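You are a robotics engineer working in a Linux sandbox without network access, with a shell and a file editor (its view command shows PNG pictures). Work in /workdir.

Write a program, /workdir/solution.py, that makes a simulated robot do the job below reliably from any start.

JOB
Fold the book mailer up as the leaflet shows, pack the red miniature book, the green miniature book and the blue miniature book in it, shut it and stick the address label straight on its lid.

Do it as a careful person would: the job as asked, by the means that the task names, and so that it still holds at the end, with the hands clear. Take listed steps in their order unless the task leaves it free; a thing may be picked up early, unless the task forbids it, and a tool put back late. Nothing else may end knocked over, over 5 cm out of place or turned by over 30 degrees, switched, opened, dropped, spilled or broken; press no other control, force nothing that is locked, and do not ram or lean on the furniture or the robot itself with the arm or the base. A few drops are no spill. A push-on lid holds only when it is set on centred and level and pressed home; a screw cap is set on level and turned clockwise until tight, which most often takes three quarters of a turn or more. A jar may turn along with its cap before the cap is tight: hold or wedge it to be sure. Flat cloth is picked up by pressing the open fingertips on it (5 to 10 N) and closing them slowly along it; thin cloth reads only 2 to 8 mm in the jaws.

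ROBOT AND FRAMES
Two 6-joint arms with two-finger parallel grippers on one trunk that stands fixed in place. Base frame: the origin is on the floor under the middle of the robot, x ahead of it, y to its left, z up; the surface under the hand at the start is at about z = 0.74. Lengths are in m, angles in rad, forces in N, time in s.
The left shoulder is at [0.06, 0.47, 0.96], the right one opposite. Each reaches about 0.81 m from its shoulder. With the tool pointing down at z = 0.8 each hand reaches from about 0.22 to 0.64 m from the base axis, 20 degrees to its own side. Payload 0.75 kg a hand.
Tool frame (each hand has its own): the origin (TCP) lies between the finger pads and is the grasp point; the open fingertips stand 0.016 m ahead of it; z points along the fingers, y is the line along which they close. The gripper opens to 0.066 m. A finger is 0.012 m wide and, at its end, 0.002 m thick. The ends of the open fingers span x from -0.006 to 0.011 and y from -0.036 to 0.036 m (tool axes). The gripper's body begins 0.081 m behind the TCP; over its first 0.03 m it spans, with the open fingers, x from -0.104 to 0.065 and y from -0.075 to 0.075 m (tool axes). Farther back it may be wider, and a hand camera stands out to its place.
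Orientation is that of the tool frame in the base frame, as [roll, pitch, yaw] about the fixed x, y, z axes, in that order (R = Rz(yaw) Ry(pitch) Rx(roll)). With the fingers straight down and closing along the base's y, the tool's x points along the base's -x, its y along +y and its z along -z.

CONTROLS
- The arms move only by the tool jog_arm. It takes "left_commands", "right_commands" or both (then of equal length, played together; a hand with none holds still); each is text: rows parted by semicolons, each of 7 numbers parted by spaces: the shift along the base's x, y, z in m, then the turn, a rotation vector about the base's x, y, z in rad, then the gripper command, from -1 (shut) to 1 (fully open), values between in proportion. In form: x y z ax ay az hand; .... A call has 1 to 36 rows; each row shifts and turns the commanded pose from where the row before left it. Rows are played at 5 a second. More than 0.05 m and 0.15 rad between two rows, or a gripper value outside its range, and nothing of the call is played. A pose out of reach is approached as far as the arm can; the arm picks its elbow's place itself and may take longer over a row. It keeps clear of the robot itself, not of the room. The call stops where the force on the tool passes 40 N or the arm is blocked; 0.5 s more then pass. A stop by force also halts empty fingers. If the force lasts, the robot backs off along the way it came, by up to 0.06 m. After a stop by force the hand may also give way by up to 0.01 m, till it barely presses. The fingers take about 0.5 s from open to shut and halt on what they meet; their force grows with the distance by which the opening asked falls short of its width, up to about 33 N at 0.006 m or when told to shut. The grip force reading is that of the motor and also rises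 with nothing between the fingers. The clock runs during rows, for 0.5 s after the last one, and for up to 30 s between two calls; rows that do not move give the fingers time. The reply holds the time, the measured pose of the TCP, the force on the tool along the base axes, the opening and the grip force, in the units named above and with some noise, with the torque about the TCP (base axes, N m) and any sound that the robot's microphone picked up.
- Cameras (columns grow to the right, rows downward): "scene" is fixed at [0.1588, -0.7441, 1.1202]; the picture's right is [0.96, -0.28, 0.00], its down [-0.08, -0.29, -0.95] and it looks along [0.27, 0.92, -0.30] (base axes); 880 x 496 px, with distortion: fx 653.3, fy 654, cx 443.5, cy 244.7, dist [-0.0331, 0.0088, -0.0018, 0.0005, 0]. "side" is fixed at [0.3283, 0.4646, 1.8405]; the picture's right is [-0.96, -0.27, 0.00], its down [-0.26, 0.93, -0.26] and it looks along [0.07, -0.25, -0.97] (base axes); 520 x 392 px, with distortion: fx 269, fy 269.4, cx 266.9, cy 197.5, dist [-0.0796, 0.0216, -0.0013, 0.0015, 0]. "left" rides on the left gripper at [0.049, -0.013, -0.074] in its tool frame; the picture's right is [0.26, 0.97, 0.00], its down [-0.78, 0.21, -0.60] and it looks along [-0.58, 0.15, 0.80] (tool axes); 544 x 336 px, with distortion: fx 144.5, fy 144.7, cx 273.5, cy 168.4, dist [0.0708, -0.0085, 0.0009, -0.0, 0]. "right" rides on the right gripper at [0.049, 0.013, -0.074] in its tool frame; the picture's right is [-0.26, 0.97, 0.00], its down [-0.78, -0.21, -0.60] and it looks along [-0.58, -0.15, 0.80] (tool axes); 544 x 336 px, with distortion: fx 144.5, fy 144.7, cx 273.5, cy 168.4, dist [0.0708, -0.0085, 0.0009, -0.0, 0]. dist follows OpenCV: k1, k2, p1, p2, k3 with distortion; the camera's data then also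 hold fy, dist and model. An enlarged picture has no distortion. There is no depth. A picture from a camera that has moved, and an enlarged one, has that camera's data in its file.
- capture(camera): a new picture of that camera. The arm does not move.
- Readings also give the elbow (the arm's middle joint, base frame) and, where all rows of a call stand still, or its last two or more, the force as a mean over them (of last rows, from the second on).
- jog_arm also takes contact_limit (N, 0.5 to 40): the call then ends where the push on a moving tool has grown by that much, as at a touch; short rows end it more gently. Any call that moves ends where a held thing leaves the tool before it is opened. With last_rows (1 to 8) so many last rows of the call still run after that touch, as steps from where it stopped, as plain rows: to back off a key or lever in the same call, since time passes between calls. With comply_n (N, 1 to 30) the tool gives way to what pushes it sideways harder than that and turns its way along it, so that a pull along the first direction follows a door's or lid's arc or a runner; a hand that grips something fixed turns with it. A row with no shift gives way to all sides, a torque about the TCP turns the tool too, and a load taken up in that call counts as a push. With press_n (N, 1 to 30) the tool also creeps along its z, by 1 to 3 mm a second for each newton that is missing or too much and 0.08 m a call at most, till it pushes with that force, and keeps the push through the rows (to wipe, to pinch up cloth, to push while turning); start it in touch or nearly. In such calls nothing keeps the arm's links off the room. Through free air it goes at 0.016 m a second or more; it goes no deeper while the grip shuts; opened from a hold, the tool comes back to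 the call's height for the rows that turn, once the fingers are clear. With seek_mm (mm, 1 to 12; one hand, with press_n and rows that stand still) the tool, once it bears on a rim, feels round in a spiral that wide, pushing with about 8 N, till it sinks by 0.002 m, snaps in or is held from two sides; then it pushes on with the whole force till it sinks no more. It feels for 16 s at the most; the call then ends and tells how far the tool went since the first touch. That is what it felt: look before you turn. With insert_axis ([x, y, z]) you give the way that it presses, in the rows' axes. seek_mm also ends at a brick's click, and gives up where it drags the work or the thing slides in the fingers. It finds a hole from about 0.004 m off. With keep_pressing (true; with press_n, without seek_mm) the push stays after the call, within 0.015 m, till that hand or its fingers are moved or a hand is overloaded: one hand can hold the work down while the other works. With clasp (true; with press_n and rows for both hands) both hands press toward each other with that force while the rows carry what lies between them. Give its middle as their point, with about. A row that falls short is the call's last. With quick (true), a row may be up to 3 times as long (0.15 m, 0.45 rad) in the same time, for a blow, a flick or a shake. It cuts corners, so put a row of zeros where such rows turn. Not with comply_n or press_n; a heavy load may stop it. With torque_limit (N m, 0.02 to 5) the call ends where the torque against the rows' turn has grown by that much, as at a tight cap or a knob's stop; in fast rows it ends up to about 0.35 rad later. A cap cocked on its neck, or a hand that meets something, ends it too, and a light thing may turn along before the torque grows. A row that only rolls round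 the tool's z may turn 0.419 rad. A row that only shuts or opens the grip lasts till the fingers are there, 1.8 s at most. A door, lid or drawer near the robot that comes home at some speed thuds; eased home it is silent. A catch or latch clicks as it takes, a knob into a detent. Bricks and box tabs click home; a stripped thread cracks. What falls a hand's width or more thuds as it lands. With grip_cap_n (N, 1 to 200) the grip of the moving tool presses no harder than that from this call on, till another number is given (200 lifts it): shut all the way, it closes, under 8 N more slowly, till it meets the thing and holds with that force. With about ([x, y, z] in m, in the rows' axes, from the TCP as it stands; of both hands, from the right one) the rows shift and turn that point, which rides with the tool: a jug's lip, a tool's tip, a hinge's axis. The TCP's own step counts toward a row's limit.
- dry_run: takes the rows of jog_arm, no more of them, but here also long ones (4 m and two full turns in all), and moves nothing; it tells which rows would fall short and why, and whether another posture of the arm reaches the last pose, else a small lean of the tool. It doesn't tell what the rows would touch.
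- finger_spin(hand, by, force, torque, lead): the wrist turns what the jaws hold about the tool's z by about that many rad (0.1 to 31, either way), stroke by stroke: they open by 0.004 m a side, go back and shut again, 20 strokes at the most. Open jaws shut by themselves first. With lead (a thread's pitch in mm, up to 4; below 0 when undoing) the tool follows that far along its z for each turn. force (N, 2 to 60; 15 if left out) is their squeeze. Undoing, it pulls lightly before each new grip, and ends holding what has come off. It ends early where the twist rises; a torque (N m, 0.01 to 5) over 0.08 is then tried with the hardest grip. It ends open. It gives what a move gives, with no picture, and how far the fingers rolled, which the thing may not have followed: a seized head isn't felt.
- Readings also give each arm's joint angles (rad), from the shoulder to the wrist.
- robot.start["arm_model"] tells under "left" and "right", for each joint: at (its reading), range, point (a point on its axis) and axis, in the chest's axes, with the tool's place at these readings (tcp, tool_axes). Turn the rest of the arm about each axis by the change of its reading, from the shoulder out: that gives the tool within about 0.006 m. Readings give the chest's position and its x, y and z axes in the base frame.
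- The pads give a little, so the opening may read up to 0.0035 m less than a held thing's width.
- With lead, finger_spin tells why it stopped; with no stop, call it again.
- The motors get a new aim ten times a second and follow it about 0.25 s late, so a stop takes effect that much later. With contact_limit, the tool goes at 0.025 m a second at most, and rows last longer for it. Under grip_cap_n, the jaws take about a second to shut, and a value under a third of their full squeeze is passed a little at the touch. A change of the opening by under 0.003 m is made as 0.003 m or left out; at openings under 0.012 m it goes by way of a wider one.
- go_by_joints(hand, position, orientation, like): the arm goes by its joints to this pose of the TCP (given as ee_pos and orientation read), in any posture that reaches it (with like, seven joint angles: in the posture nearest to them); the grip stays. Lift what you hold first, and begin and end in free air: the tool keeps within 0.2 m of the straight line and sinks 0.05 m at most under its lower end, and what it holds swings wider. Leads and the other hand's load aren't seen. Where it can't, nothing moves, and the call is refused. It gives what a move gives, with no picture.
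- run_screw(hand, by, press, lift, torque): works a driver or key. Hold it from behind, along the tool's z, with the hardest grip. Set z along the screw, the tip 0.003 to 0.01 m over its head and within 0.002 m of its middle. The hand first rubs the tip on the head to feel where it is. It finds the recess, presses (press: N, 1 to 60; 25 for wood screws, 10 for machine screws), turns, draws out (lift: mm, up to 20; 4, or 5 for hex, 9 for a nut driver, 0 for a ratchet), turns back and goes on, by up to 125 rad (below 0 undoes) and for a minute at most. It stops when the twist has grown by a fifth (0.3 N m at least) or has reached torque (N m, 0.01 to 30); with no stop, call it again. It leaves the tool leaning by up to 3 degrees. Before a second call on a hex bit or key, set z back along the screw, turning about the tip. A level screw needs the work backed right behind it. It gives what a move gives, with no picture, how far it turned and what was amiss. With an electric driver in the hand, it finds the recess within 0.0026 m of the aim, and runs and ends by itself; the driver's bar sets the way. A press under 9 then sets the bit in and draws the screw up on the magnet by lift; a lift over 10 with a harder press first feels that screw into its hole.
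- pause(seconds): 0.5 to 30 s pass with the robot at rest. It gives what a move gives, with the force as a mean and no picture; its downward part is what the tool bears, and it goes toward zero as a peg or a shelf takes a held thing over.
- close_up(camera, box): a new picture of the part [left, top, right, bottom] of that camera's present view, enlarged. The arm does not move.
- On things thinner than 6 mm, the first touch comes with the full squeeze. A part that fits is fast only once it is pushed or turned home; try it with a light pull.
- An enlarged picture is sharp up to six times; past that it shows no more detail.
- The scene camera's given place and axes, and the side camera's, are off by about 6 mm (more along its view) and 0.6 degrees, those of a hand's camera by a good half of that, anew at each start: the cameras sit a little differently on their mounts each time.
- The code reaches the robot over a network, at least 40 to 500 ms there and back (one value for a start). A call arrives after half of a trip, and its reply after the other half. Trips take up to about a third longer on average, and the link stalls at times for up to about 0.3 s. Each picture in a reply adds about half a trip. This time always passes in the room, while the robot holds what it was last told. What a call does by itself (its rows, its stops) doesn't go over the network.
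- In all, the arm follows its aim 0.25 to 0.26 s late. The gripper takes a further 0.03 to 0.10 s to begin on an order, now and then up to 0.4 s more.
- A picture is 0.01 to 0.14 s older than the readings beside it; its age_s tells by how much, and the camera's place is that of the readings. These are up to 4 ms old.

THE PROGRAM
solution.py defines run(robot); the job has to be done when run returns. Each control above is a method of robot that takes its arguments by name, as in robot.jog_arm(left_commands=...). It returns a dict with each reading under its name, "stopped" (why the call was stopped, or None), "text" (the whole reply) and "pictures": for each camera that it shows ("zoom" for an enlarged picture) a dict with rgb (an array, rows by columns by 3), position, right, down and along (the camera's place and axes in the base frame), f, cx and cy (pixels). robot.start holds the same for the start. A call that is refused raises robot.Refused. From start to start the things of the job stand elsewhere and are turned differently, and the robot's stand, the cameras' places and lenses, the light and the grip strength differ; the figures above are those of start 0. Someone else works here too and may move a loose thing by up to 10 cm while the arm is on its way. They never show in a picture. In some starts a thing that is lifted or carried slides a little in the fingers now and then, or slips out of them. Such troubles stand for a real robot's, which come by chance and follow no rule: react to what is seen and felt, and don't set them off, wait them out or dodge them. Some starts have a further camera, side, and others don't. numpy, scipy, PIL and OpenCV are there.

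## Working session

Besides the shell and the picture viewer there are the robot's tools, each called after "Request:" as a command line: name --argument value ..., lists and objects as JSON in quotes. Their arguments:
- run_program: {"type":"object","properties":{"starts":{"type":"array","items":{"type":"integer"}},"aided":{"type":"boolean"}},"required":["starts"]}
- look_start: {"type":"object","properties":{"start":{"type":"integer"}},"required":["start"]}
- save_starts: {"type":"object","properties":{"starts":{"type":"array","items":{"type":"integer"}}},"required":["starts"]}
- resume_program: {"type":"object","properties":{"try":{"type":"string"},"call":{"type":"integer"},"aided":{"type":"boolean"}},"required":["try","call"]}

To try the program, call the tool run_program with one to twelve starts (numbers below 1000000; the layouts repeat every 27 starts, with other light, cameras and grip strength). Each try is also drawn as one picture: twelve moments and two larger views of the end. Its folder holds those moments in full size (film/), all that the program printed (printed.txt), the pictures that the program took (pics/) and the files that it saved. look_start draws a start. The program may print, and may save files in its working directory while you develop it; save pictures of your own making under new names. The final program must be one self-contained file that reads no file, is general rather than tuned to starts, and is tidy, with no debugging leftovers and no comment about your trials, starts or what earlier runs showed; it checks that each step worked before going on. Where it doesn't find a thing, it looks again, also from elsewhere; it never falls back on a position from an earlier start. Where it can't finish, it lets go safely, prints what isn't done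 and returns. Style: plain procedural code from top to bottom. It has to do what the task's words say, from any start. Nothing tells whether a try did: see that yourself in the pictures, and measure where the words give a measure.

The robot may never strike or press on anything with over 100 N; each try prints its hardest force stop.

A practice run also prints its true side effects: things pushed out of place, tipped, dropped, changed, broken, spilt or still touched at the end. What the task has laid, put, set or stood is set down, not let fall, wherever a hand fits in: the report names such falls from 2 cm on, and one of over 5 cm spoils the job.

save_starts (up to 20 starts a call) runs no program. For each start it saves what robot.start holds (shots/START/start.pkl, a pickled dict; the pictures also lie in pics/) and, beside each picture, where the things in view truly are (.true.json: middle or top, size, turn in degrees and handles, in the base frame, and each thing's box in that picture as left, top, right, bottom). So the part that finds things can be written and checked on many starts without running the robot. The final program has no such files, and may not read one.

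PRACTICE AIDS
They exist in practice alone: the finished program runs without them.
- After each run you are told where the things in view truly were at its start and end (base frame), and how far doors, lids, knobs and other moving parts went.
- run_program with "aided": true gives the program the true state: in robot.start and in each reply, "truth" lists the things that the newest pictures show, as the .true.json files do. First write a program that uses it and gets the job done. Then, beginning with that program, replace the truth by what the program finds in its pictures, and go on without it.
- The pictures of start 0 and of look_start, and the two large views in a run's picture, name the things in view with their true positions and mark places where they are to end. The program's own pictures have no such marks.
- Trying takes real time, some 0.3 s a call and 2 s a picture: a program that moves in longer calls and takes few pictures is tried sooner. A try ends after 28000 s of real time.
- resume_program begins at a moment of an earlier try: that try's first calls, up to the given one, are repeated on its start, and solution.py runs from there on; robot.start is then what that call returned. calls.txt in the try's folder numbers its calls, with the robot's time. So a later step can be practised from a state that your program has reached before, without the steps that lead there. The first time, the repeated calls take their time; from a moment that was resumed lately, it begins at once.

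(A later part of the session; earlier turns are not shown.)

View /workdir/tmp/m0.png

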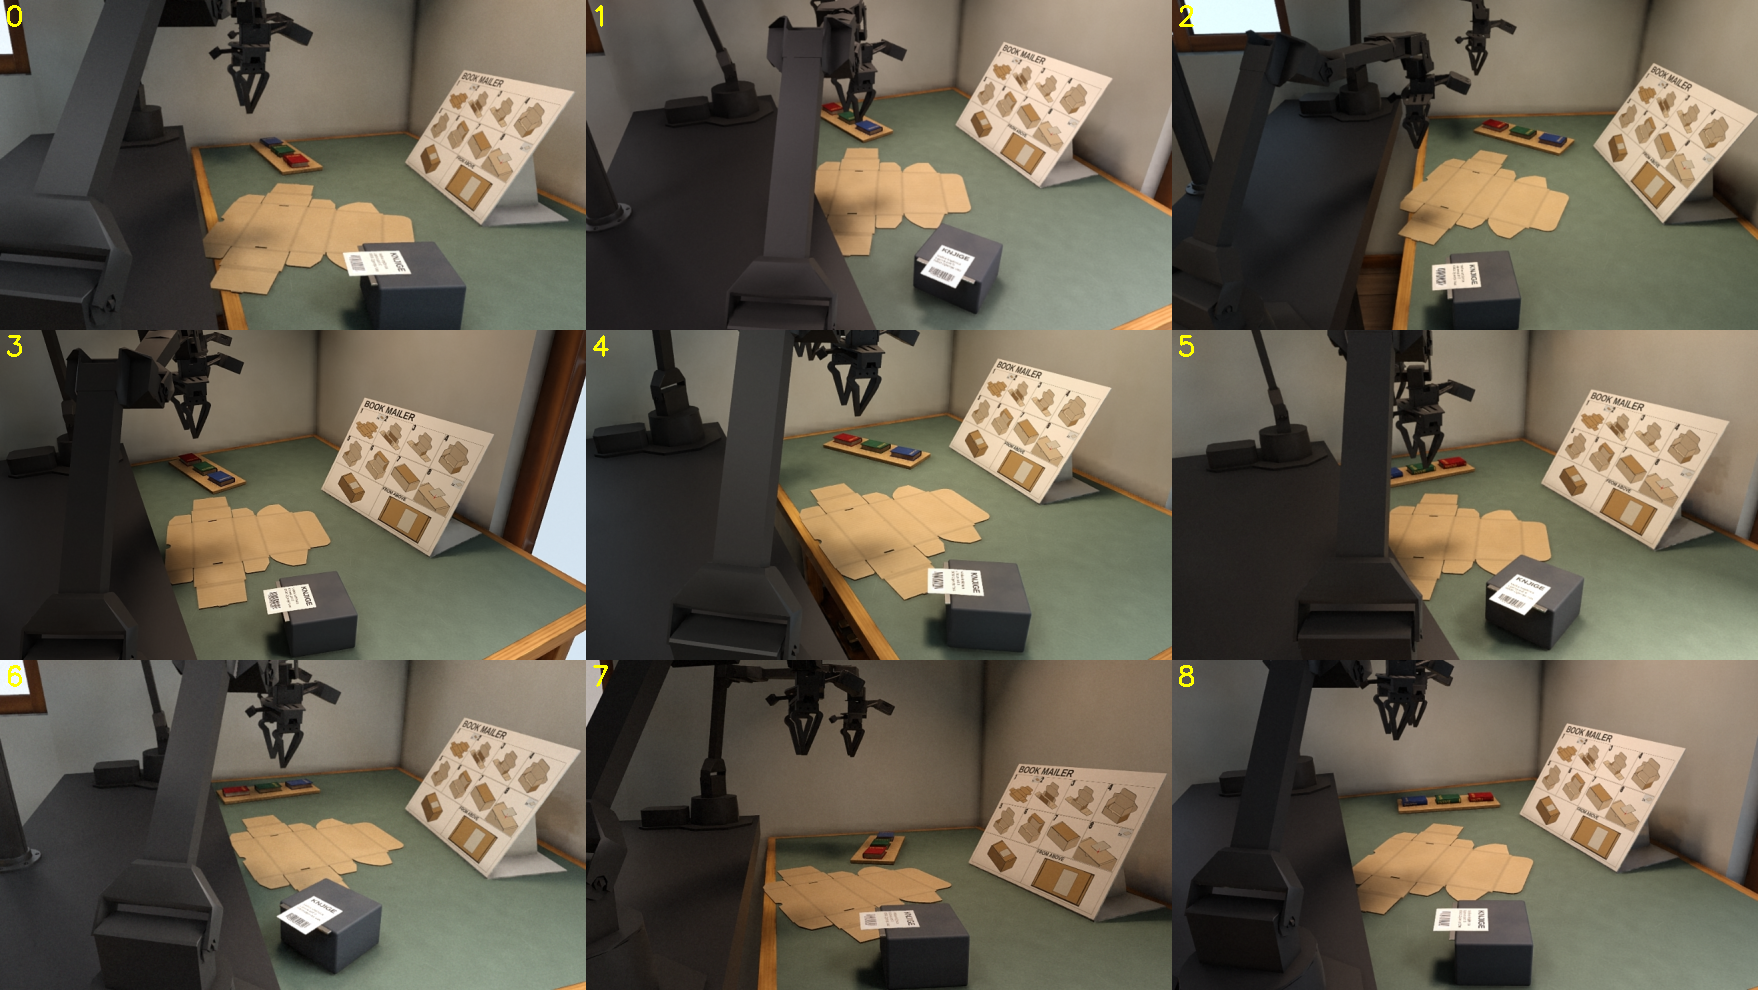

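View /workdir/tmp/m1.png

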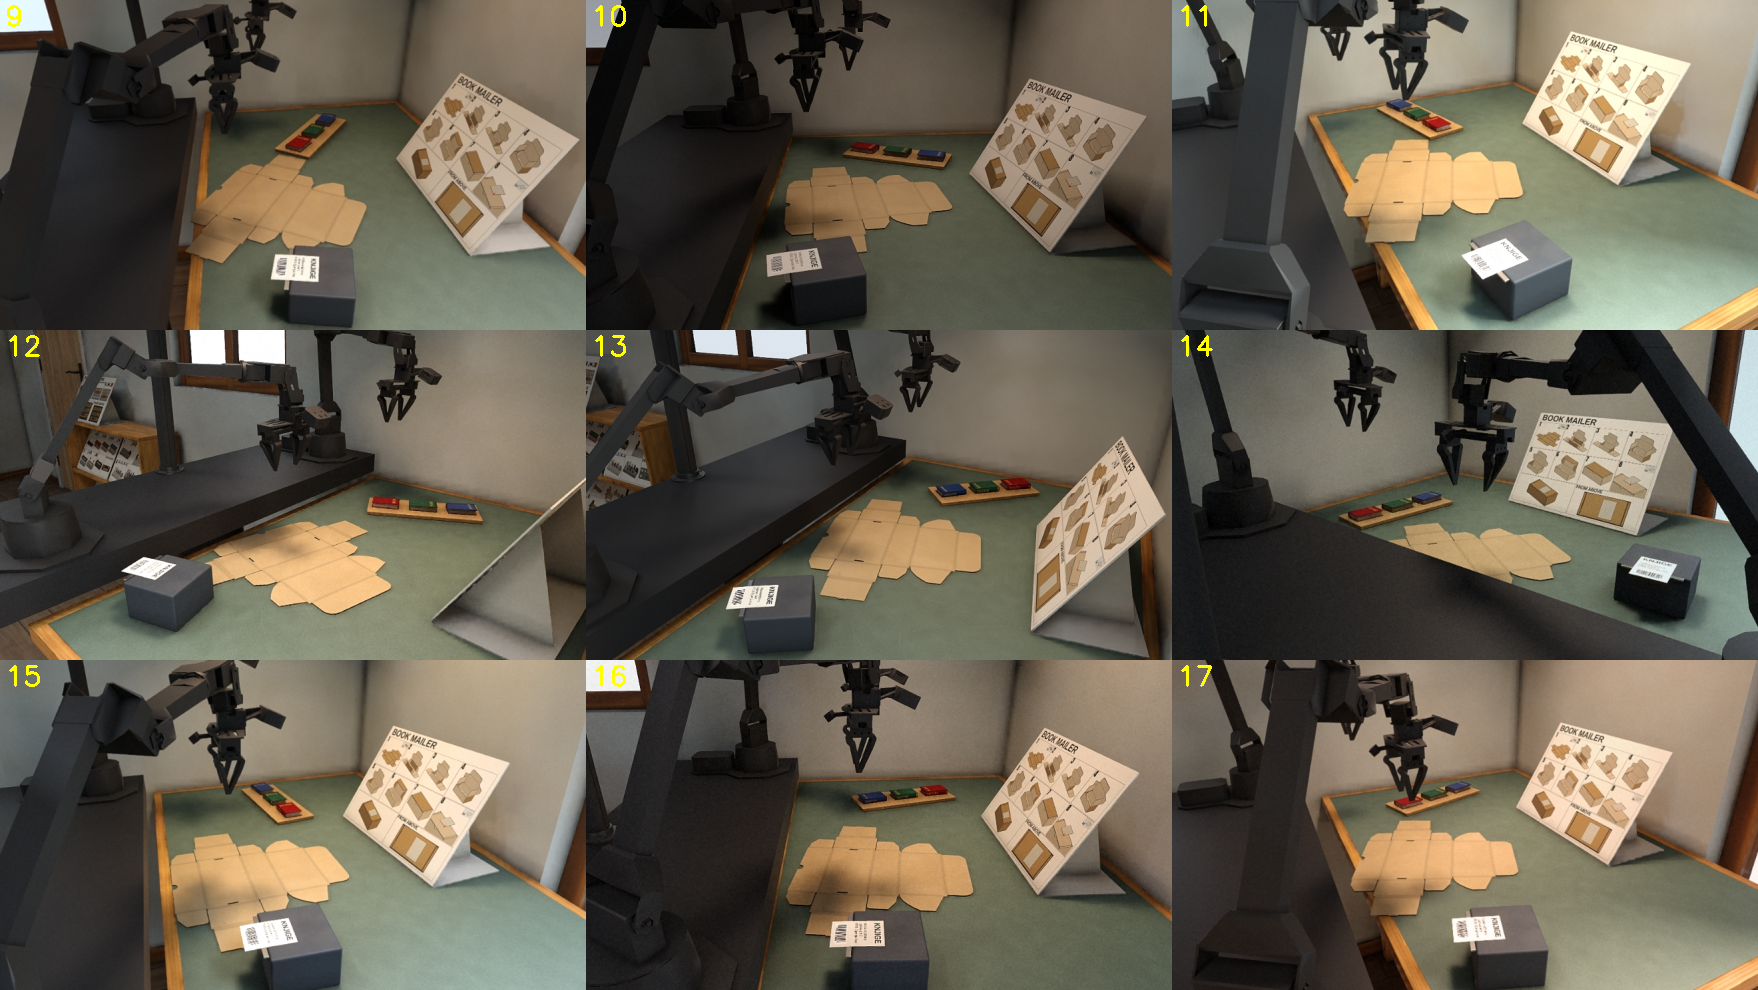

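View /workdir/tmp/m2.png

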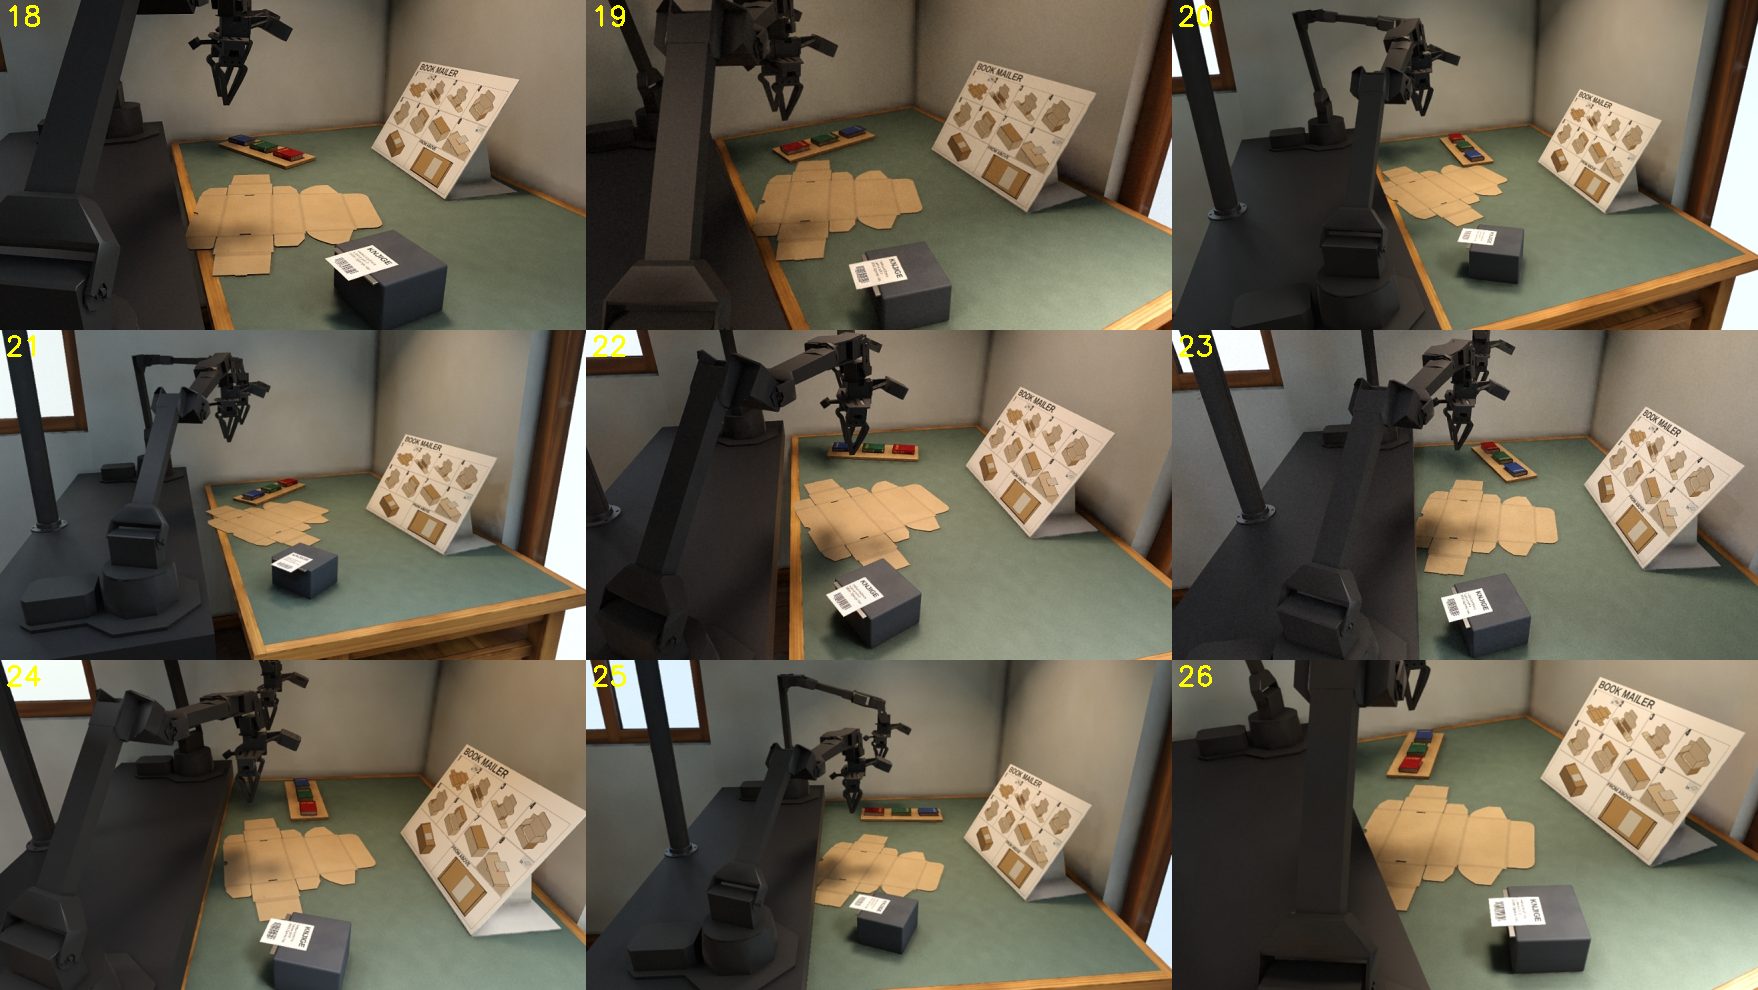

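```bash
cd /workdir; cat > solution.py <<'E'
import numpy as np, pickle, json
def run(robot):
    print(dir(robot))
    print(json.dumps(robot.start.get('truth'),indent=0)[:200])
    for t in robot.start['truth']: print(t)
    r=robot.close_up(camera='scene',box=[600,90,880,350])
    print(r['text'], {k:v for k,v in r['pictures']['zoom'].items() if k!='rgb'})
    r=robot.close_up(camera='scene',box=[660,110,780,200])
    r=robot.close_up(camera='scene',box=[730,130,850,230])
    r=robot.close_up(camera='scene',box=[620,160,770,270])
    r=robot.close_up(camera='scene',box=[660,200,810,330])
    r=robot.close_up(camera='scene',box=[290,260,640,450])
    r=robot.close_up(camera='scene',box=[490,340,710,496])
    r=robot.close_up(camera='right',box=[260,215,440,336])
    r=robot.close_up(camera='right',box=[140,10,400,200])
    r=robot.close_up(camera='side',box=[200,100,350,230])
    print(r['text'])
    for t in r['truth']: print(t)
E
```

```text
(no output)
```

Request:
run_program --starts '[0]' --aided true

```text
start 0: the program ran to its end; ended at 2 s after 10 calls; force stops 0; side effects: none; picture: runs/003_start0/film.png
truly, at the start (base frame, m): book mailer middle [0.327, 0.038, 0.741], turned -117.0 degrees; miniature book middle [0.472, 0.386, 0.76], turned 3.0 degrees; book mailer inside top [0.33, 0.036, 0.743], turned -117.0 degrees; miniature book middle [0.462, 0.494, 0.76], turned 6.0 degrees; miniature book middle [0.452, 0.601, 0.76], turned 9.0 degrees; address label middle [0.397, -0.266, 0.815], turned -104.0 degrees; book mailer front wall middle [0.253, 0.075, 0.741], turned to 0.0 degrees (shut 90.0, open 0.0); book mailer right front ear middle [0.199, -0.035, 0.741], turned to -0.0 degrees (shut 90.0, open 0.0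); book mailer right outer wall middle [0.266, -0.083, 0.741], turned to -0.0 degrees (shut 90.0, open 0.0); book mailer back wall middle [0.401, 0.001, 0.741], turned to -0.0 degrees (shut 90.0, open 0.0); book mailer right wall top middle [0.25, -0.114, 0.741], turned to -0.0 degrees (shut 90.0, open 0.0); book board middle [0.462, 0.494, 0.746], turned 6.0 degrees; book mailer right back ear middle [0.344, -0.108, 0.741], turned to 0.0 degrees (shut 90.0, open 0.0); book mailer left front ear middle [0.309, 0.184, 0.741], turned to -0.0 degrees (shut 90.0, open 0.0); book mailer left outer wall middle [0.387, 0.159, 0.741], turned to -0.0 degrees (shut 90.0, open 0.0); book mailer right inner wall middle [0.235, -0.144, 0.741], turned to -0.0 degrees (shut 90.0, open 0.0)
truly, at the end (base frame, m): book mailer middle [0.327, 0.038, 0.741], turned -117.0 degrees; miniature book middle [0.472, 0.386, 0.76], turned 3.0 degrees; book mailer inside top [0.33, 0.036, 0.743], turned -117.0 degrees; miniature book middle [0.462, 0.494, 0.76], turned 6.0 degrees; miniature book middle [0.452, 0.601, 0.76], turned 9.0 degrees; address label middle [0.397, -0.266, 0.815], turned -104.0 degrees; book mailer front wall middle [0.253, 0.075, 0.741], turned to 0.0 degrees (shut 90.0, open 0.0); book mailer right front ear middle [0.199, -0.035, 0.741], turned to -0.0 degrees (shut 90.0, open 0.0); book mailer right outer wall middle [0.266, -0.083, 0.741], turned to -0.0 degrees (shut 90.0, open 0.0); book mailer back wall middle [0.401, 0.001, 0.741], turned to -0.0 degrees (shut 90.0, open 0.0); book mailer right wall top middle [0.25, -0.114, 0.741], turned to -0.0 degrees (shut 90.0, open 0.0); book board middle [0.462, 0.494, 0.746], turned 6.0 degrees; book mailer right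 back ear middle [0.344, -0.108, 0.741], turned to 0.0 degrees (shut 90.0, open 0.0); book mailer left front ear middle [0.309, 0.184, 0.741], turned to -0.0 degrees (shut 90.0, open 0.0); book mailer left outer wall middle [0.387, 0.159, 0.741], turned to -0.0 degrees (shut 90.0, open 0.0); book mailer right inner wall middle [0.235, -0.144, 0.741], turned to -0.0 degrees (shut 90.0, open 0.0)
truly, parts that move: book mailer front wall turns from 90 (shut) to 0 (open) degrees: 0 at the start, 0 to 0 on the way, 0 at the end; book mailer right front ear turns from 90 (shut) to 0 (open) degrees: -0 at the start, -0 to -0 on the way, -0 at the end; book mailer right outer wall turns from 90 (shut) to 0 (open) degrees: -0 at the start, -0 to -0 on the way, -0 at the end; book mailer back wall turns from 90 (shut) to 0 (open) degrees: -0 at the start, -0 to -0 on the way, -0 at the end; book mailer right wall top turns from 90 (shut) to 0 (open) degrees: -0 at the start, -0 to -0 on the way, -0 at the end; book mailer right back ear turns from 90 (shut) to 0 (open) degrees: 0 at the start, 0 to 0 on the way, 0 at the end; book mailer left front ear turns from 90 (shut) to 0 (open) degrees: -0 at the start, -0 to -0 on the way, -0 at the end; book mailer left outer wall turns from 90 (shut) to 0 (open) degrees: -0 at the start, -0 to -0 on the way, -0 at the end
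k mailer inside', 'top': [0.33, 0.036, 0.743], 'size': [0.162, 0.076], 'yaw': -117.0}
{'name': 'miniature book', 'centre': [0.462, 0.494, 0.76], 'size': [0.054, 0.078, 0.016], 'yaw': 6.0, 'tilt': 0, 'foot_top_z': [0.752, 0.768]}
{'name': 'miniature book', 'centre': [0.452, 0.601, 0.76], 'size': [0.054, 0.078, 0.016], 'yaw': 9.0, 'tilt': 0, 'foot_top_z': [0.752, 0.768]}
{'name': 'address label', 'centre': [0.397, -0.266, 0.815], 'size': [0.06, 0.08, 0.0], 'yaw': -104.0, 'tilt': 0, 'foot_top_z': [0.814, 0.816]}
{'name': 'book mailer front wall', 'centre': [0.253, 0.075, 0.741], 'moves': 'turns', 'axis': [0.45, 0.89, 0.0], 'pivot': [0.281, 0.061, 0.741], 'now': 0.0, 'shut_open': [90.0, 0.0]}
{'name': 'book mailer right front ear', 'centre': [0.199, -0.035, 0.741], 'handles': [[0.195, -0.052, 0.741]], 'moves': 'turns', 'axis': [-0.89, 0.45, 0.0], 'pivot': [0.207, -0.014, 0.741], 'now': -0.0, 'shut_open': [90.0, 0.0]}
{'name': 'book mailer right outer wall', 'centre': [0.266, -0.083, 0.741], 'moves': 'turns', 'axis': [-0.89, 0.45, 0.0], 'pivot': [0.28, -0.054, 0.741], 'now': -0.0, 'shut_open': [90.0, 0.0]}
{'name': 'book mailer back wall', 'centre': [0.401, 0.001, 0.741], 'moves': 'turns', 'axis': [-0.45, -0.89, 0.0], 'pivot': [0.373, 0.015, 0.741], 'now': -0.0, 'shut_open': [90.0, 0.0]}
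{'name': 'book mailer right wall top', 'centre': [0.25, -0.114, 0.741], 'moves': 'turns', 'axis': [-0.89, 0.45, 0.0], 'pivot': [0.252, -0.11, 0.741], 'now': -0.0, 'shut_open': [90.0, 0.0]}
{'name': 'book board', 'centre': [0.462, 0.494, 0.746], 'size': [0.12, 0.32, 0.012], 'yaw': 6.0, 'tilt': 0, 'foot_top_z': [0.74, 0.752]}
{'name': 'book mailer right back ear', 'centre': [0.344, -0.108, 0.741], 'handles': [[0.334, -0.121, 0.741]], 'moves': 'turns', 'axis': [-0.89, 0.45, 0.0], 'pivot': [0.357, -0.089, 0.741], 'now': 0.0, 'shut_open': [90.0, 0.0]}
{'name': 'book mailer left front ear', 'centre': [0.309, 0.184, 0.741], 'handles': [[0.32, 0.198, 0.741]], 'moves': 'turns', 'axis': [0.89, -0.45, 0.0], 'pivot': [0.297, 0.165, 0.741], 'now': -0.0, 'shut_open': [90.0, 0.0]}
{'name': 'book mailer left outer wall', 'centre': [0.387, 0.159, 0.741], 'moves': 'turns', 'axis': [0.89, -0.45, 0.0], 'pivot': [0.373, 0.13, 0.741], 'now': -0.0, 'shut_open': [90.0, 0.0]}
{'name': 'book mailer right inner wall', 'centre': [0.235, -0.144, 0.741], 'handles': [[0.225, -0.165, 0.741]], 'moves': 'turns', 'axis': [-0.89, 0.45, 0.0], 'pivot': [0.249, -0.117, 0.741], 'now': -0.0, 'shut_open': [90.0, 0.0]}
```

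```bash
cd /workdir; ls -R runs/003_start0; cat runs/003_start0/calls.txt; head -30 runs/003_start0/printed.txt | cut -c1-600; cat runs/003_start0/pics/001_zoom.json
```

```text
runs/003_start0:
calls.txt
film
film.png
pics
printed.txt
solution.py

runs/003_start0/film:
00_0s.png
01_0s.png
02_0s.png
03_0s.png
04_0s.png
05_0s.png
06_2s.png
07_2s.png
08_2s.png
09_2s.png
10_2s.png
11_2s.png

runs/003_start0/pics:
000_left.json
000_left.png
000_right.json
000_right.png
000_scene.json
000_scene.png
000_side.json
000_side.png
001_zoom.json
001_zoom.png
002_zoom.json
002_zoom.png
003_zoom.json
003_zoom.png
004_zoom.json
004_zoom.png
005_zoom.json
005_zoom.png
006_zoom.json
006_zoom.png
007_zoom.json
007_zoom.png
008_zoom.json
008_zoom.png
009_zoom.json
009_zoom.png
010_zoom.json
010_zoom.png
1 0.1 s close_up
2 0.3 s close_up
3 0.6 s close_up
4 0.8 s close_up
5 1.1 s close_up
6 1.3 s close_up
7 1.6 s close_up
8 1.8 s close_up
9 2.0 s close_up
10 2.3 s close_up
['Refused', '__class__', '__copy__', '__deepcopy__', '__delattr__', '__dict__', '__dir__', '__doc__', '__eq__', '__firstlineno__', '__format__', '__ge__', '__getattr__', '__getattribute__', '__getstate__', '__gt__', '__hash__', '__init__', '__init_subclass__', '__le__', '__lt__', '__module__', '__ne__', '__new__', '__reduce__', '__reduce_ex__', '__repr__', '__setattr__', '__sizeof__', '__static_attributes__', '__str__', '__subclasshook__', '__weakref__', '_answer', '_n', 'start']
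[
{
"name": "book mailer",
"centre": [
0.327,
0.038,
0.741
],
"size": [
0.206,
0.103,
0.003
],
"yaw": -117.0,
"tilt": 0,
"foot_top_z": [
0.74,
0.743
]
},
{
"name": "miniature book",
"centre": [
0.472,
{'name': 'book mailer', 'centre': [0.327, 0.038, 0.741], 'size': [0.206, 0.103, 0.003], 'yaw': -117.0, 'tilt': 0, 'foot_top_z': [0.74, 0.743]}
{'name': 'miniature book', 'centre': [0.472, 0.386, 0.76], 'size': [0.054, 0.078, 0.016], 'yaw': 3.0, 'tilt': 0, 'foot_top_z': [0.752, 0.768]}
{'name': 'book mailer inside', 'top': [0.33, 0.036, 0.743], 'size': [0.162, 0.076], 'yaw': -117.0}
{'name': 'miniature book', 'centre': [0.462, 0.494, 0.76], 'size': [0.054, 0.078, 0.016], 'yaw': 6.0, 'tilt': 0, 'foot_top_z': [0.752, 0.768]}
{'name': 'miniature book', 'centre': [0.452, 0.601, 0.76], 'size': [0.054, 0.078, 0.016], 'yaw': 9.0, 'tilt': 0, 'foot_top_z': [0.752, 0.768]}
{"position": [0.1588, -0.7441, 1.1202], "right": [0.9594, -0.282, 0.0], "down": [-0.0844, -0.2872, -0.9542], "along": [0.269, 0.9154, -0.2993], "f": 1234.3, "cx": 13.5, "cy": 294.7, "age_s": 0.106}
```

View /workdir/runs/003_start0/pics/001_zoom.png

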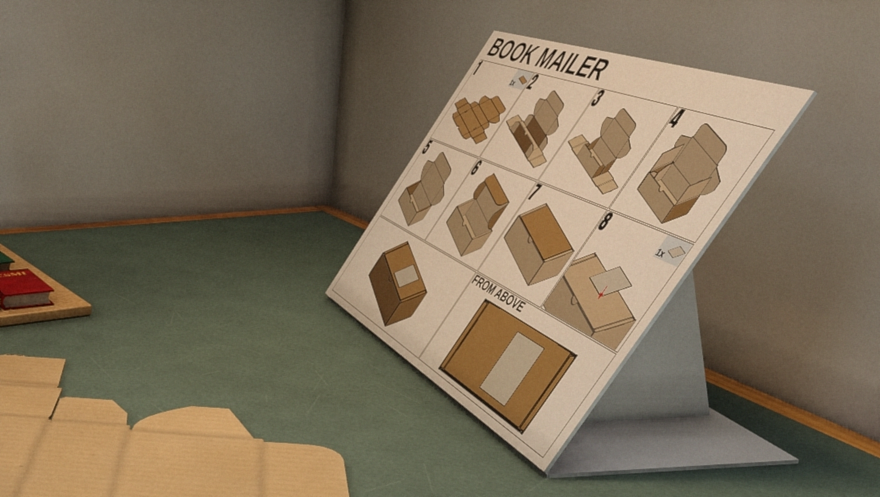

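View /workdir/runs/003_start0/pics/002_zoom.png

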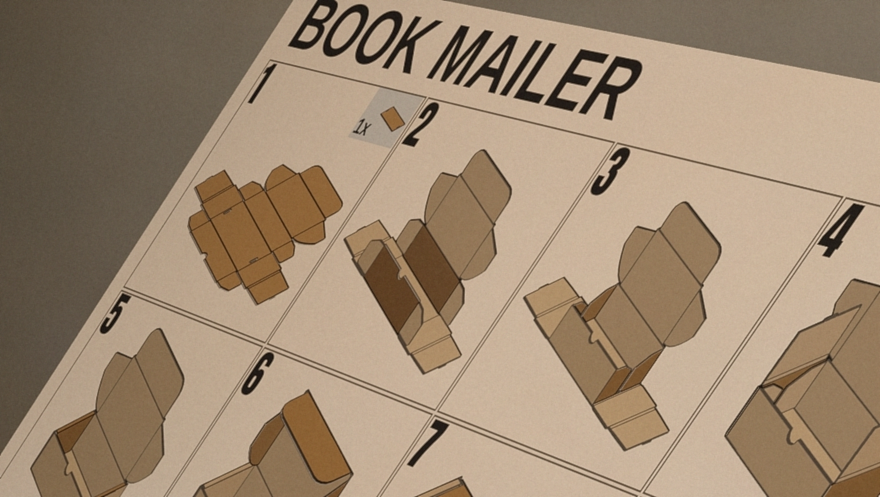

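View /workdir/runs/003_start0/pics/006_zoom.png

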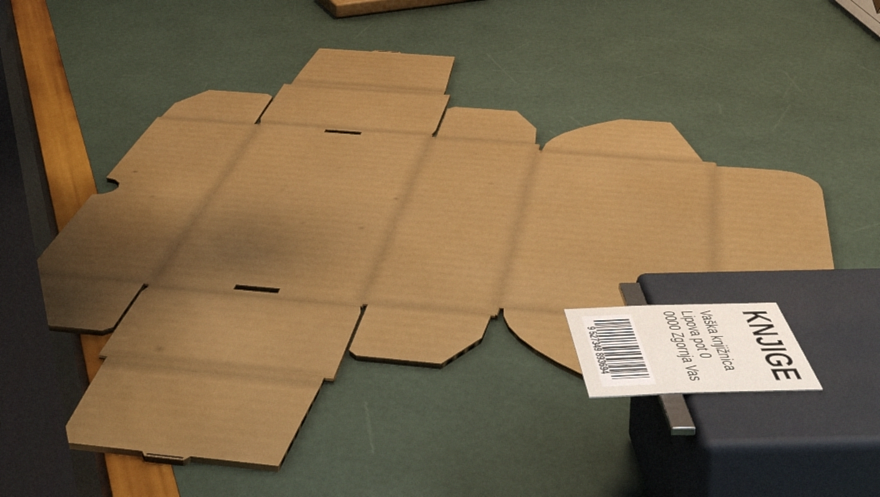

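View /workdir/runs/003_start0/pics/008_zoom.png

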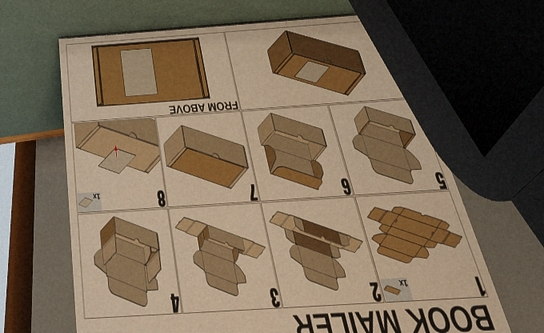

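View /workdir/runs/003_start0/pics/007_zoom.png

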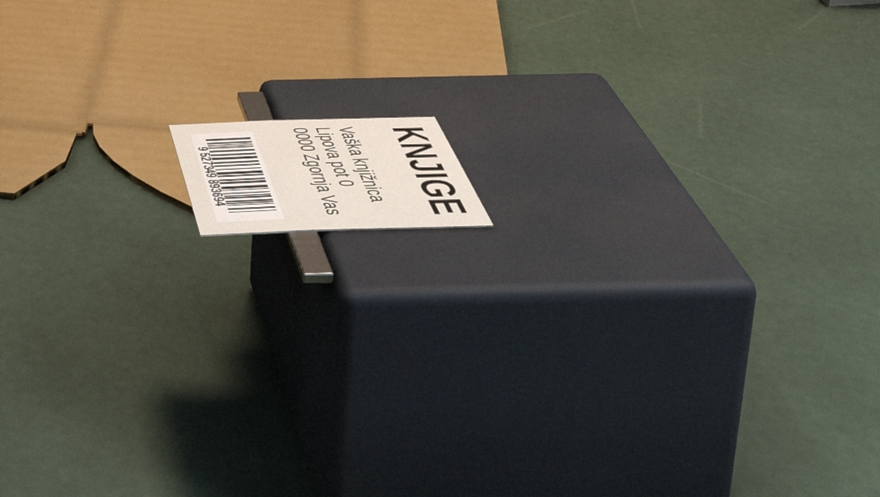

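View /workdir/runs/003_start0/pics/010_zoom.png

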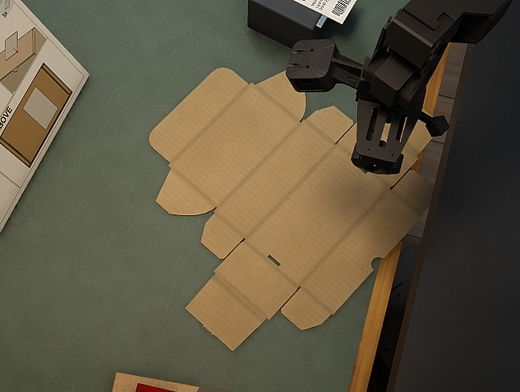

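```bash
cd /workdir; cat > solution.py <<'E'
import numpy as np, pickle, json
def rows(d,rv=(0,0,0),n=8,g=1):
    return ';'.join(' '.join('%.5f'%v for v in list(np.array(d)/n)+list(np.array(rv)/n)+[g]) for i in range(n))
def run(robot):
    for x0,y0 in [(335,110),(420,110),(335,170),(420,170),(335,210),(420,210)]:
        pass
    r=robot.close_up(camera='right',box=[275,222,355,282])
    r=robot.close_up(camera='right',box=[335,222,425,282])
    r=robot.close_up(camera='right',box=[275,270,355,330])
    r=robot.close_up(camera='right',box=[345,265,435,330])
    r=robot.close_up(camera='scene',box=[290,0,490,180])
    r=robot.jog_arm(right_commands=rows([0,-0.3,0.05],n=10))
    print(r['text'], list(r['pictures']))
    r=robot.close_up(camera='side',box=[235,115,345,225])
    r=robot.close_up(camera='side',box=[235,115,295,175])
    r=robot.close_up(camera='side',box=[280,115,345,175])
    r=robot.close_up(camera='side',box=[235,165,295,225])
    r=robot.close_up(camera='side',box=[280,165,345,225])
    for t in r['truth']: print(t)
E
```

```text
(no output)
```

Request:
run_program --starts '[0]' --aided true

```text
start 0: the program ran to its end; ended at 5 s after 11 calls; force stops 0; side effects: none; picture: runs/004_start0/film.png
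truly, at the start (base frame, m): book mailer middle [0.327, 0.038, 0.741], turned -117.0 degrees; miniature book middle [0.472, 0.386, 0.76], turned 3.0 degrees; book mailer inside top [0.33, 0.036, 0.743], turned -117.0 degrees; miniature book middle [0.462, 0.494, 0.76], turned 6.0 degrees; miniature book middle [0.452, 0.601, 0.76], turned 9.0 degrees; address label middle [0.397, -0.266, 0.815], turned -104.0 degrees; book mailer front wall middle [0.253, 0.075, 0.741], turned to 0.0 degrees (shut 90.0, open 0.0); book mailer right front ear middle [0.199, -0.035, 0.741], turned to -0.0 degrees (shut 90.0, open 0.0); book mailer right outer wall middle [0.266, -0.083, 0.741], turned to -0.0 degrees (shut 90.0, open 0.0); book mailer back wall middle [0.401, 0.001, 0.741], turned to -0.0 degrees (shut 90.0, open 0.0); book mailer right wall top middle [0.25, -0.114, 0.741], turned to -0.0 degrees (shut 90.0, open 0.0); book board middle [0.462, 0.494, 0.746], turned 6.0 degrees; book mailer right back ear middle [0.344, -0.108, 0.741], turned to 0.0 degrees (shut 90.0, open 0.0); book mailer left front ear middle [0.309, 0.184, 0.741], turned to -0.0 degrees (shut 90.0, open 0.0); book mailer left outer wall middle [0.387, 0.159, 0.741], turned to -0.0 degrees (shut 90.0, open 0.0); book mailer right inner wall middle [0.235, -0.144, 0.741], turned to -0.0 degrees (shut 90.0, open 0.0)
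truly, at the end (base frame, m): book mailer middle [0.327, 0.038, 0.741], turned -117.0 degrees; miniature book middle [0.472, 0.386, 0.76], turned 3.0 degrees; book mailer inside top [0.33, 0.036, 0.743], turned -117.0 degrees; miniature book middle [0.462, 0.494, 0.76], turned 6.0 degrees; miniature book middle [0.452, 0.601, 0.76], turned 9.0 degrees; address label middle [0.397, -0.266, 0.815], turned -104.0 degrees; book board middle [0.462, 0.494, 0.746], turned 6.0 degrees; label feeder middle [0.439, -0.277, 0.777], turned -104.0 degrees; book mailer right inner wall middle [0.235, -0.144, 0.741], turned to -0.0 degrees (shut 90.0, open 0.0); book mailer right wall top middle [0.25, -0.114, 0.741], turned to -0.0 degrees (shut 90.0, open 0.0); book mailer right back ear middle [0.344, -0.108, 0.741], turned to 0.0 degrees (shut 90.0, open 0.0); book mailer right outer wall middle [0.266, -0.083, 0.741], turned to -0.0 degrees (shut 90.0, open 0.0); book mailer right lid wing middle [0.422, -0.138, 0.741], turned to 0.0 degrees (shut 90.0, open 0.0); book mailer left inner wall middle [0.418, 0.22, 0.741], turned to -0.0 degrees (shut 90.0, open 0.0); book mailer left wall top middle [0.403, 0.19, 0.741], turned to -0.0 degrees (shut 90.0, open 0.0); book mailer left front ear middle [0.309, 0.184, 0.741], turned to -0.0 degrees (shut 90.0, open 0.0)
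truly, parts that move: book mailer front wall turns from 90 (shut) to 0 (open) degrees: 0 at the start, 0 to 0 on the way, 0 at the end; book mailer right front ear turns from 90 (shut) to 0 (open) degrees: -0 at the start, -0 to -0 on the way, -0 at the end; book mailer right outer wall turns from 90 (shut) to 0 (open) degrees: -0 at the start, -0 to -0 on the way, -0 at the end; book mailer back wall turns from 90 (shut) to 0 (open) degrees: -0 at the start, -0 to -0 on the way, -0 at the end; book mailer right wall top turns from 90 (shut) to 0 (open) degrees: -0 at the start, -0 to -0 on the way, -0 at the end; book mailer right back ear turns from 90 (shut) to 0 (open) degrees: 0 at the start, 0 to 0 on the way, 0 at the end; book mailer left front ear turns from 90 (shut) to 0 (open) degrees: -0 at the start, -0 to -0 on the way, -0 at the end; book mailer left outer wall turns from 90 (shut) to 0 (open) degrees: -0 at the start, -0 to -0 on the way, -0 at the end
'book mailer inside', 'top': [0.33, 0.036, 0.743], 'size': [0.162, 0.076], 'yaw': -117.0}
{'name': 'miniature book', 'centre': [0.462, 0.494, 0.76], 'size': [0.054, 0.078, 0.016], 'yaw': 6.0, 'tilt': 0, 'foot_top_z': [0.752, 0.768]}
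{'name': 'miniature book', 'centre': [0.452, 0.601, 0.76], 'size': [0.054, 0.078, 0.016], 'yaw': 9.0, 'tilt': 0, 'foot_top_z': [0.752, 0.768]}
{'name': 'address label', 'centre': [0.397, -0.266, 0.815], 'size': [0.06, 0.08, 0.0], 'yaw': -104.0, 'tilt': 0, 'foot_top_z': [0.814, 0.816]}
{'name': 'book board', 'centre': [0.462, 0.494, 0.746], 'size': [0.12, 0.32, 0.012], 'yaw': 6.0, 'tilt': 0, 'foot_top_z': [0.74, 0.752]}
{'name': 'label feeder', 'centre': [0.439, -0.277, 0.777], 'size': [0.12, 0.118, 0.075], 'yaw': -104.0, 'tilt': 0, 'foot_top_z': [0.74, 0.815]}
{'name': 'book mailer right inner wall', 'centre': [0.235, -0.144, 0.741], 'handles': [[0.225, -0.165, 0.741]], 'moves': 'turns', 'axis': [-0.89, 0.45, 0.0], 'pivot': [0.249, -0.117, 0.741], 'now': -0.0, 'shut_open': [90.0, 0.0]}
{'name': 'book mailer right wall top', 'centre': [0.25, -0.114, 0.741], 'moves': 'turns', 'axis': [-0.89, 0.45, 0.0], 'pivot': [0.252, -0.11, 0.741], 'now': -0.0, 'shut_open': [90.0, 0.0]}
{'name': 'book mailer right back ear', 'centre': [0.344, -0.108, 0.741], 'handles': [[0.334, -0.121, 0.741]], 'moves': 'turns', 'axis': [-0.89, 0.45, 0.0], 'pivot': [0.357, -0.089, 0.741], 'now': 0.0, 'shut_open': [90.0, 0.0]}
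{'name': 'book mailer right outer wall', 'centre': [0.266, -0.083, 0.741], 'moves': 'turns', 'axis': [-0.89, 0.45, 0.0], 'pivot': [0.28, -0.054, 0.741], 'now': -0.0, 'shut_open': [90.0, 0.0]}
{'name': 'book mailer right lid wing', 'centre': [0.422, -0.138, 0.741], 'handles': [[0.42, -0.163, 0.741]], 'moves': 'turns', 'axis': [-0.89, 0.45, 0.0], 'pivot': [0.431, -0.117, 0.741], 'now': 0.0, 'shut_open': [90.0, 0.0]}
{'name': 'book mailer left inner wall', 'centre': [0.418, 0.22, 0.741], 'handles': [[0.429, 0.241, 0.741]], 'moves': 'turns', 'axis': [0.89, -0.45, 0.0], 'pivot': [0.404, 0.193, 0.741], 'now': -0.0, 'shut_open': [90.0, 0.0]}
{'name': 'book mailer left wall top', 'centre': [0.403, 0.19, 0.741], 'moves': 'turns', 'axis': [0.89, -0.45, 0.0], 'pivot': [0.401, 0.187, 0.741], 'now': -0.0, 'shut_open': [90.0, 0.0]}
{'name': 'book mailer left front ear', 'centre': [0.309, 0.184, 0.741], 'handles': [[0.32, 0.198, 0.741]], 'moves': 'turns', 'axis': [0.89, -0.45, 0.0], 'pivot': [0.297, 0.165, 0.741], 'now': -0.0, 'shut_open': [90.0, 0.0]}
```

```bash
cd /workdir; ls runs/004_start0/pics | grep png; head -20 runs/004_start0/printed.txt | cut -c1-300; python3 - <<'E'
import cv2,numpy as np,glob
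fs=sorted(glob.glob('runs/004_start0/pics/*zoom.png'))
ims=[cv2.imread(f) for f in fs]
print([i.shape for i in ims])
def pad(i,h,w):
    o=np.zeros((h,w,3),np.uint8); o[:i.shape[0],:i.shape[1]]=i; return o
a=[pad(i,340,546) for i in ims[:4]]
m=np.vstack([np.hstack(a[:2]),np.hstack(a[2:])])[::-1,::-1]
cv2.imwrite('tmp/a.png',cv2.resize(m,None,fx=1.5,fy=1.5,interpolation=cv2.INTER_CUBIC))
E
```

```text
000_left.png
000_right.png
000_scene.png
000_side.png
001_zoom.png
002_zoom.png
003_zoom.png
004_zoom.png
005_zoom.png
007_zoom.png
008_zoom.png
009_zoom.png
010_zoom.png
011_zoom.png
clock: 3.8
left_ee_pos: [0.3673, 0.4501, 1.019]
left_orientation: [3.141, -0.011, -3.141]
left_wrist_force: [2.3, 0.0, -0.2]
left_moment: [0.1, 0.06, -0.03]
left_finger_gap: 0.066
left_finger_force: 0.1
left_joint angles: [0.065, -0.15, 0.0, 1.878, 0.0, 1.426, 0.065]
left_elbow: [0.0739, 0.469, 1.2659]
right_ee_pos: [0.2873, -0.2721, 1.0517]
right_orientation: [-3.138, -0.009, -3.14]
right_wrist_force: [7.3, 7.4, 2.9]
right_moment: [0.14, -0.31, 0.01]
right_finger_gap: 0.066
right_finger_force: 0.1
right_joint angles: [0.714, -0.185, 0.0, 1.803, 0.003, 1.532, 0.71]
right_elbow: [0.0629, -0.4679, 1.2659]
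right joints allow a turn about the tool's z of: [2.269, -3.665]
chest position: [-0.0001, 0.0, 0.9601]
chest axes: [[1.0, 0.0, 0.0], [0.0, 1.0, 0.0], [0.0, 0.0, 1.0]] []
[(333, 544, 3), (333, 544, 3), (333, 544, 3), (333, 544, 3), (497, 880, 3), (392, 520, 3), (392, 520, 3), (392, 520, 3), (392, 520, 3), (392, 520, 3)]
```

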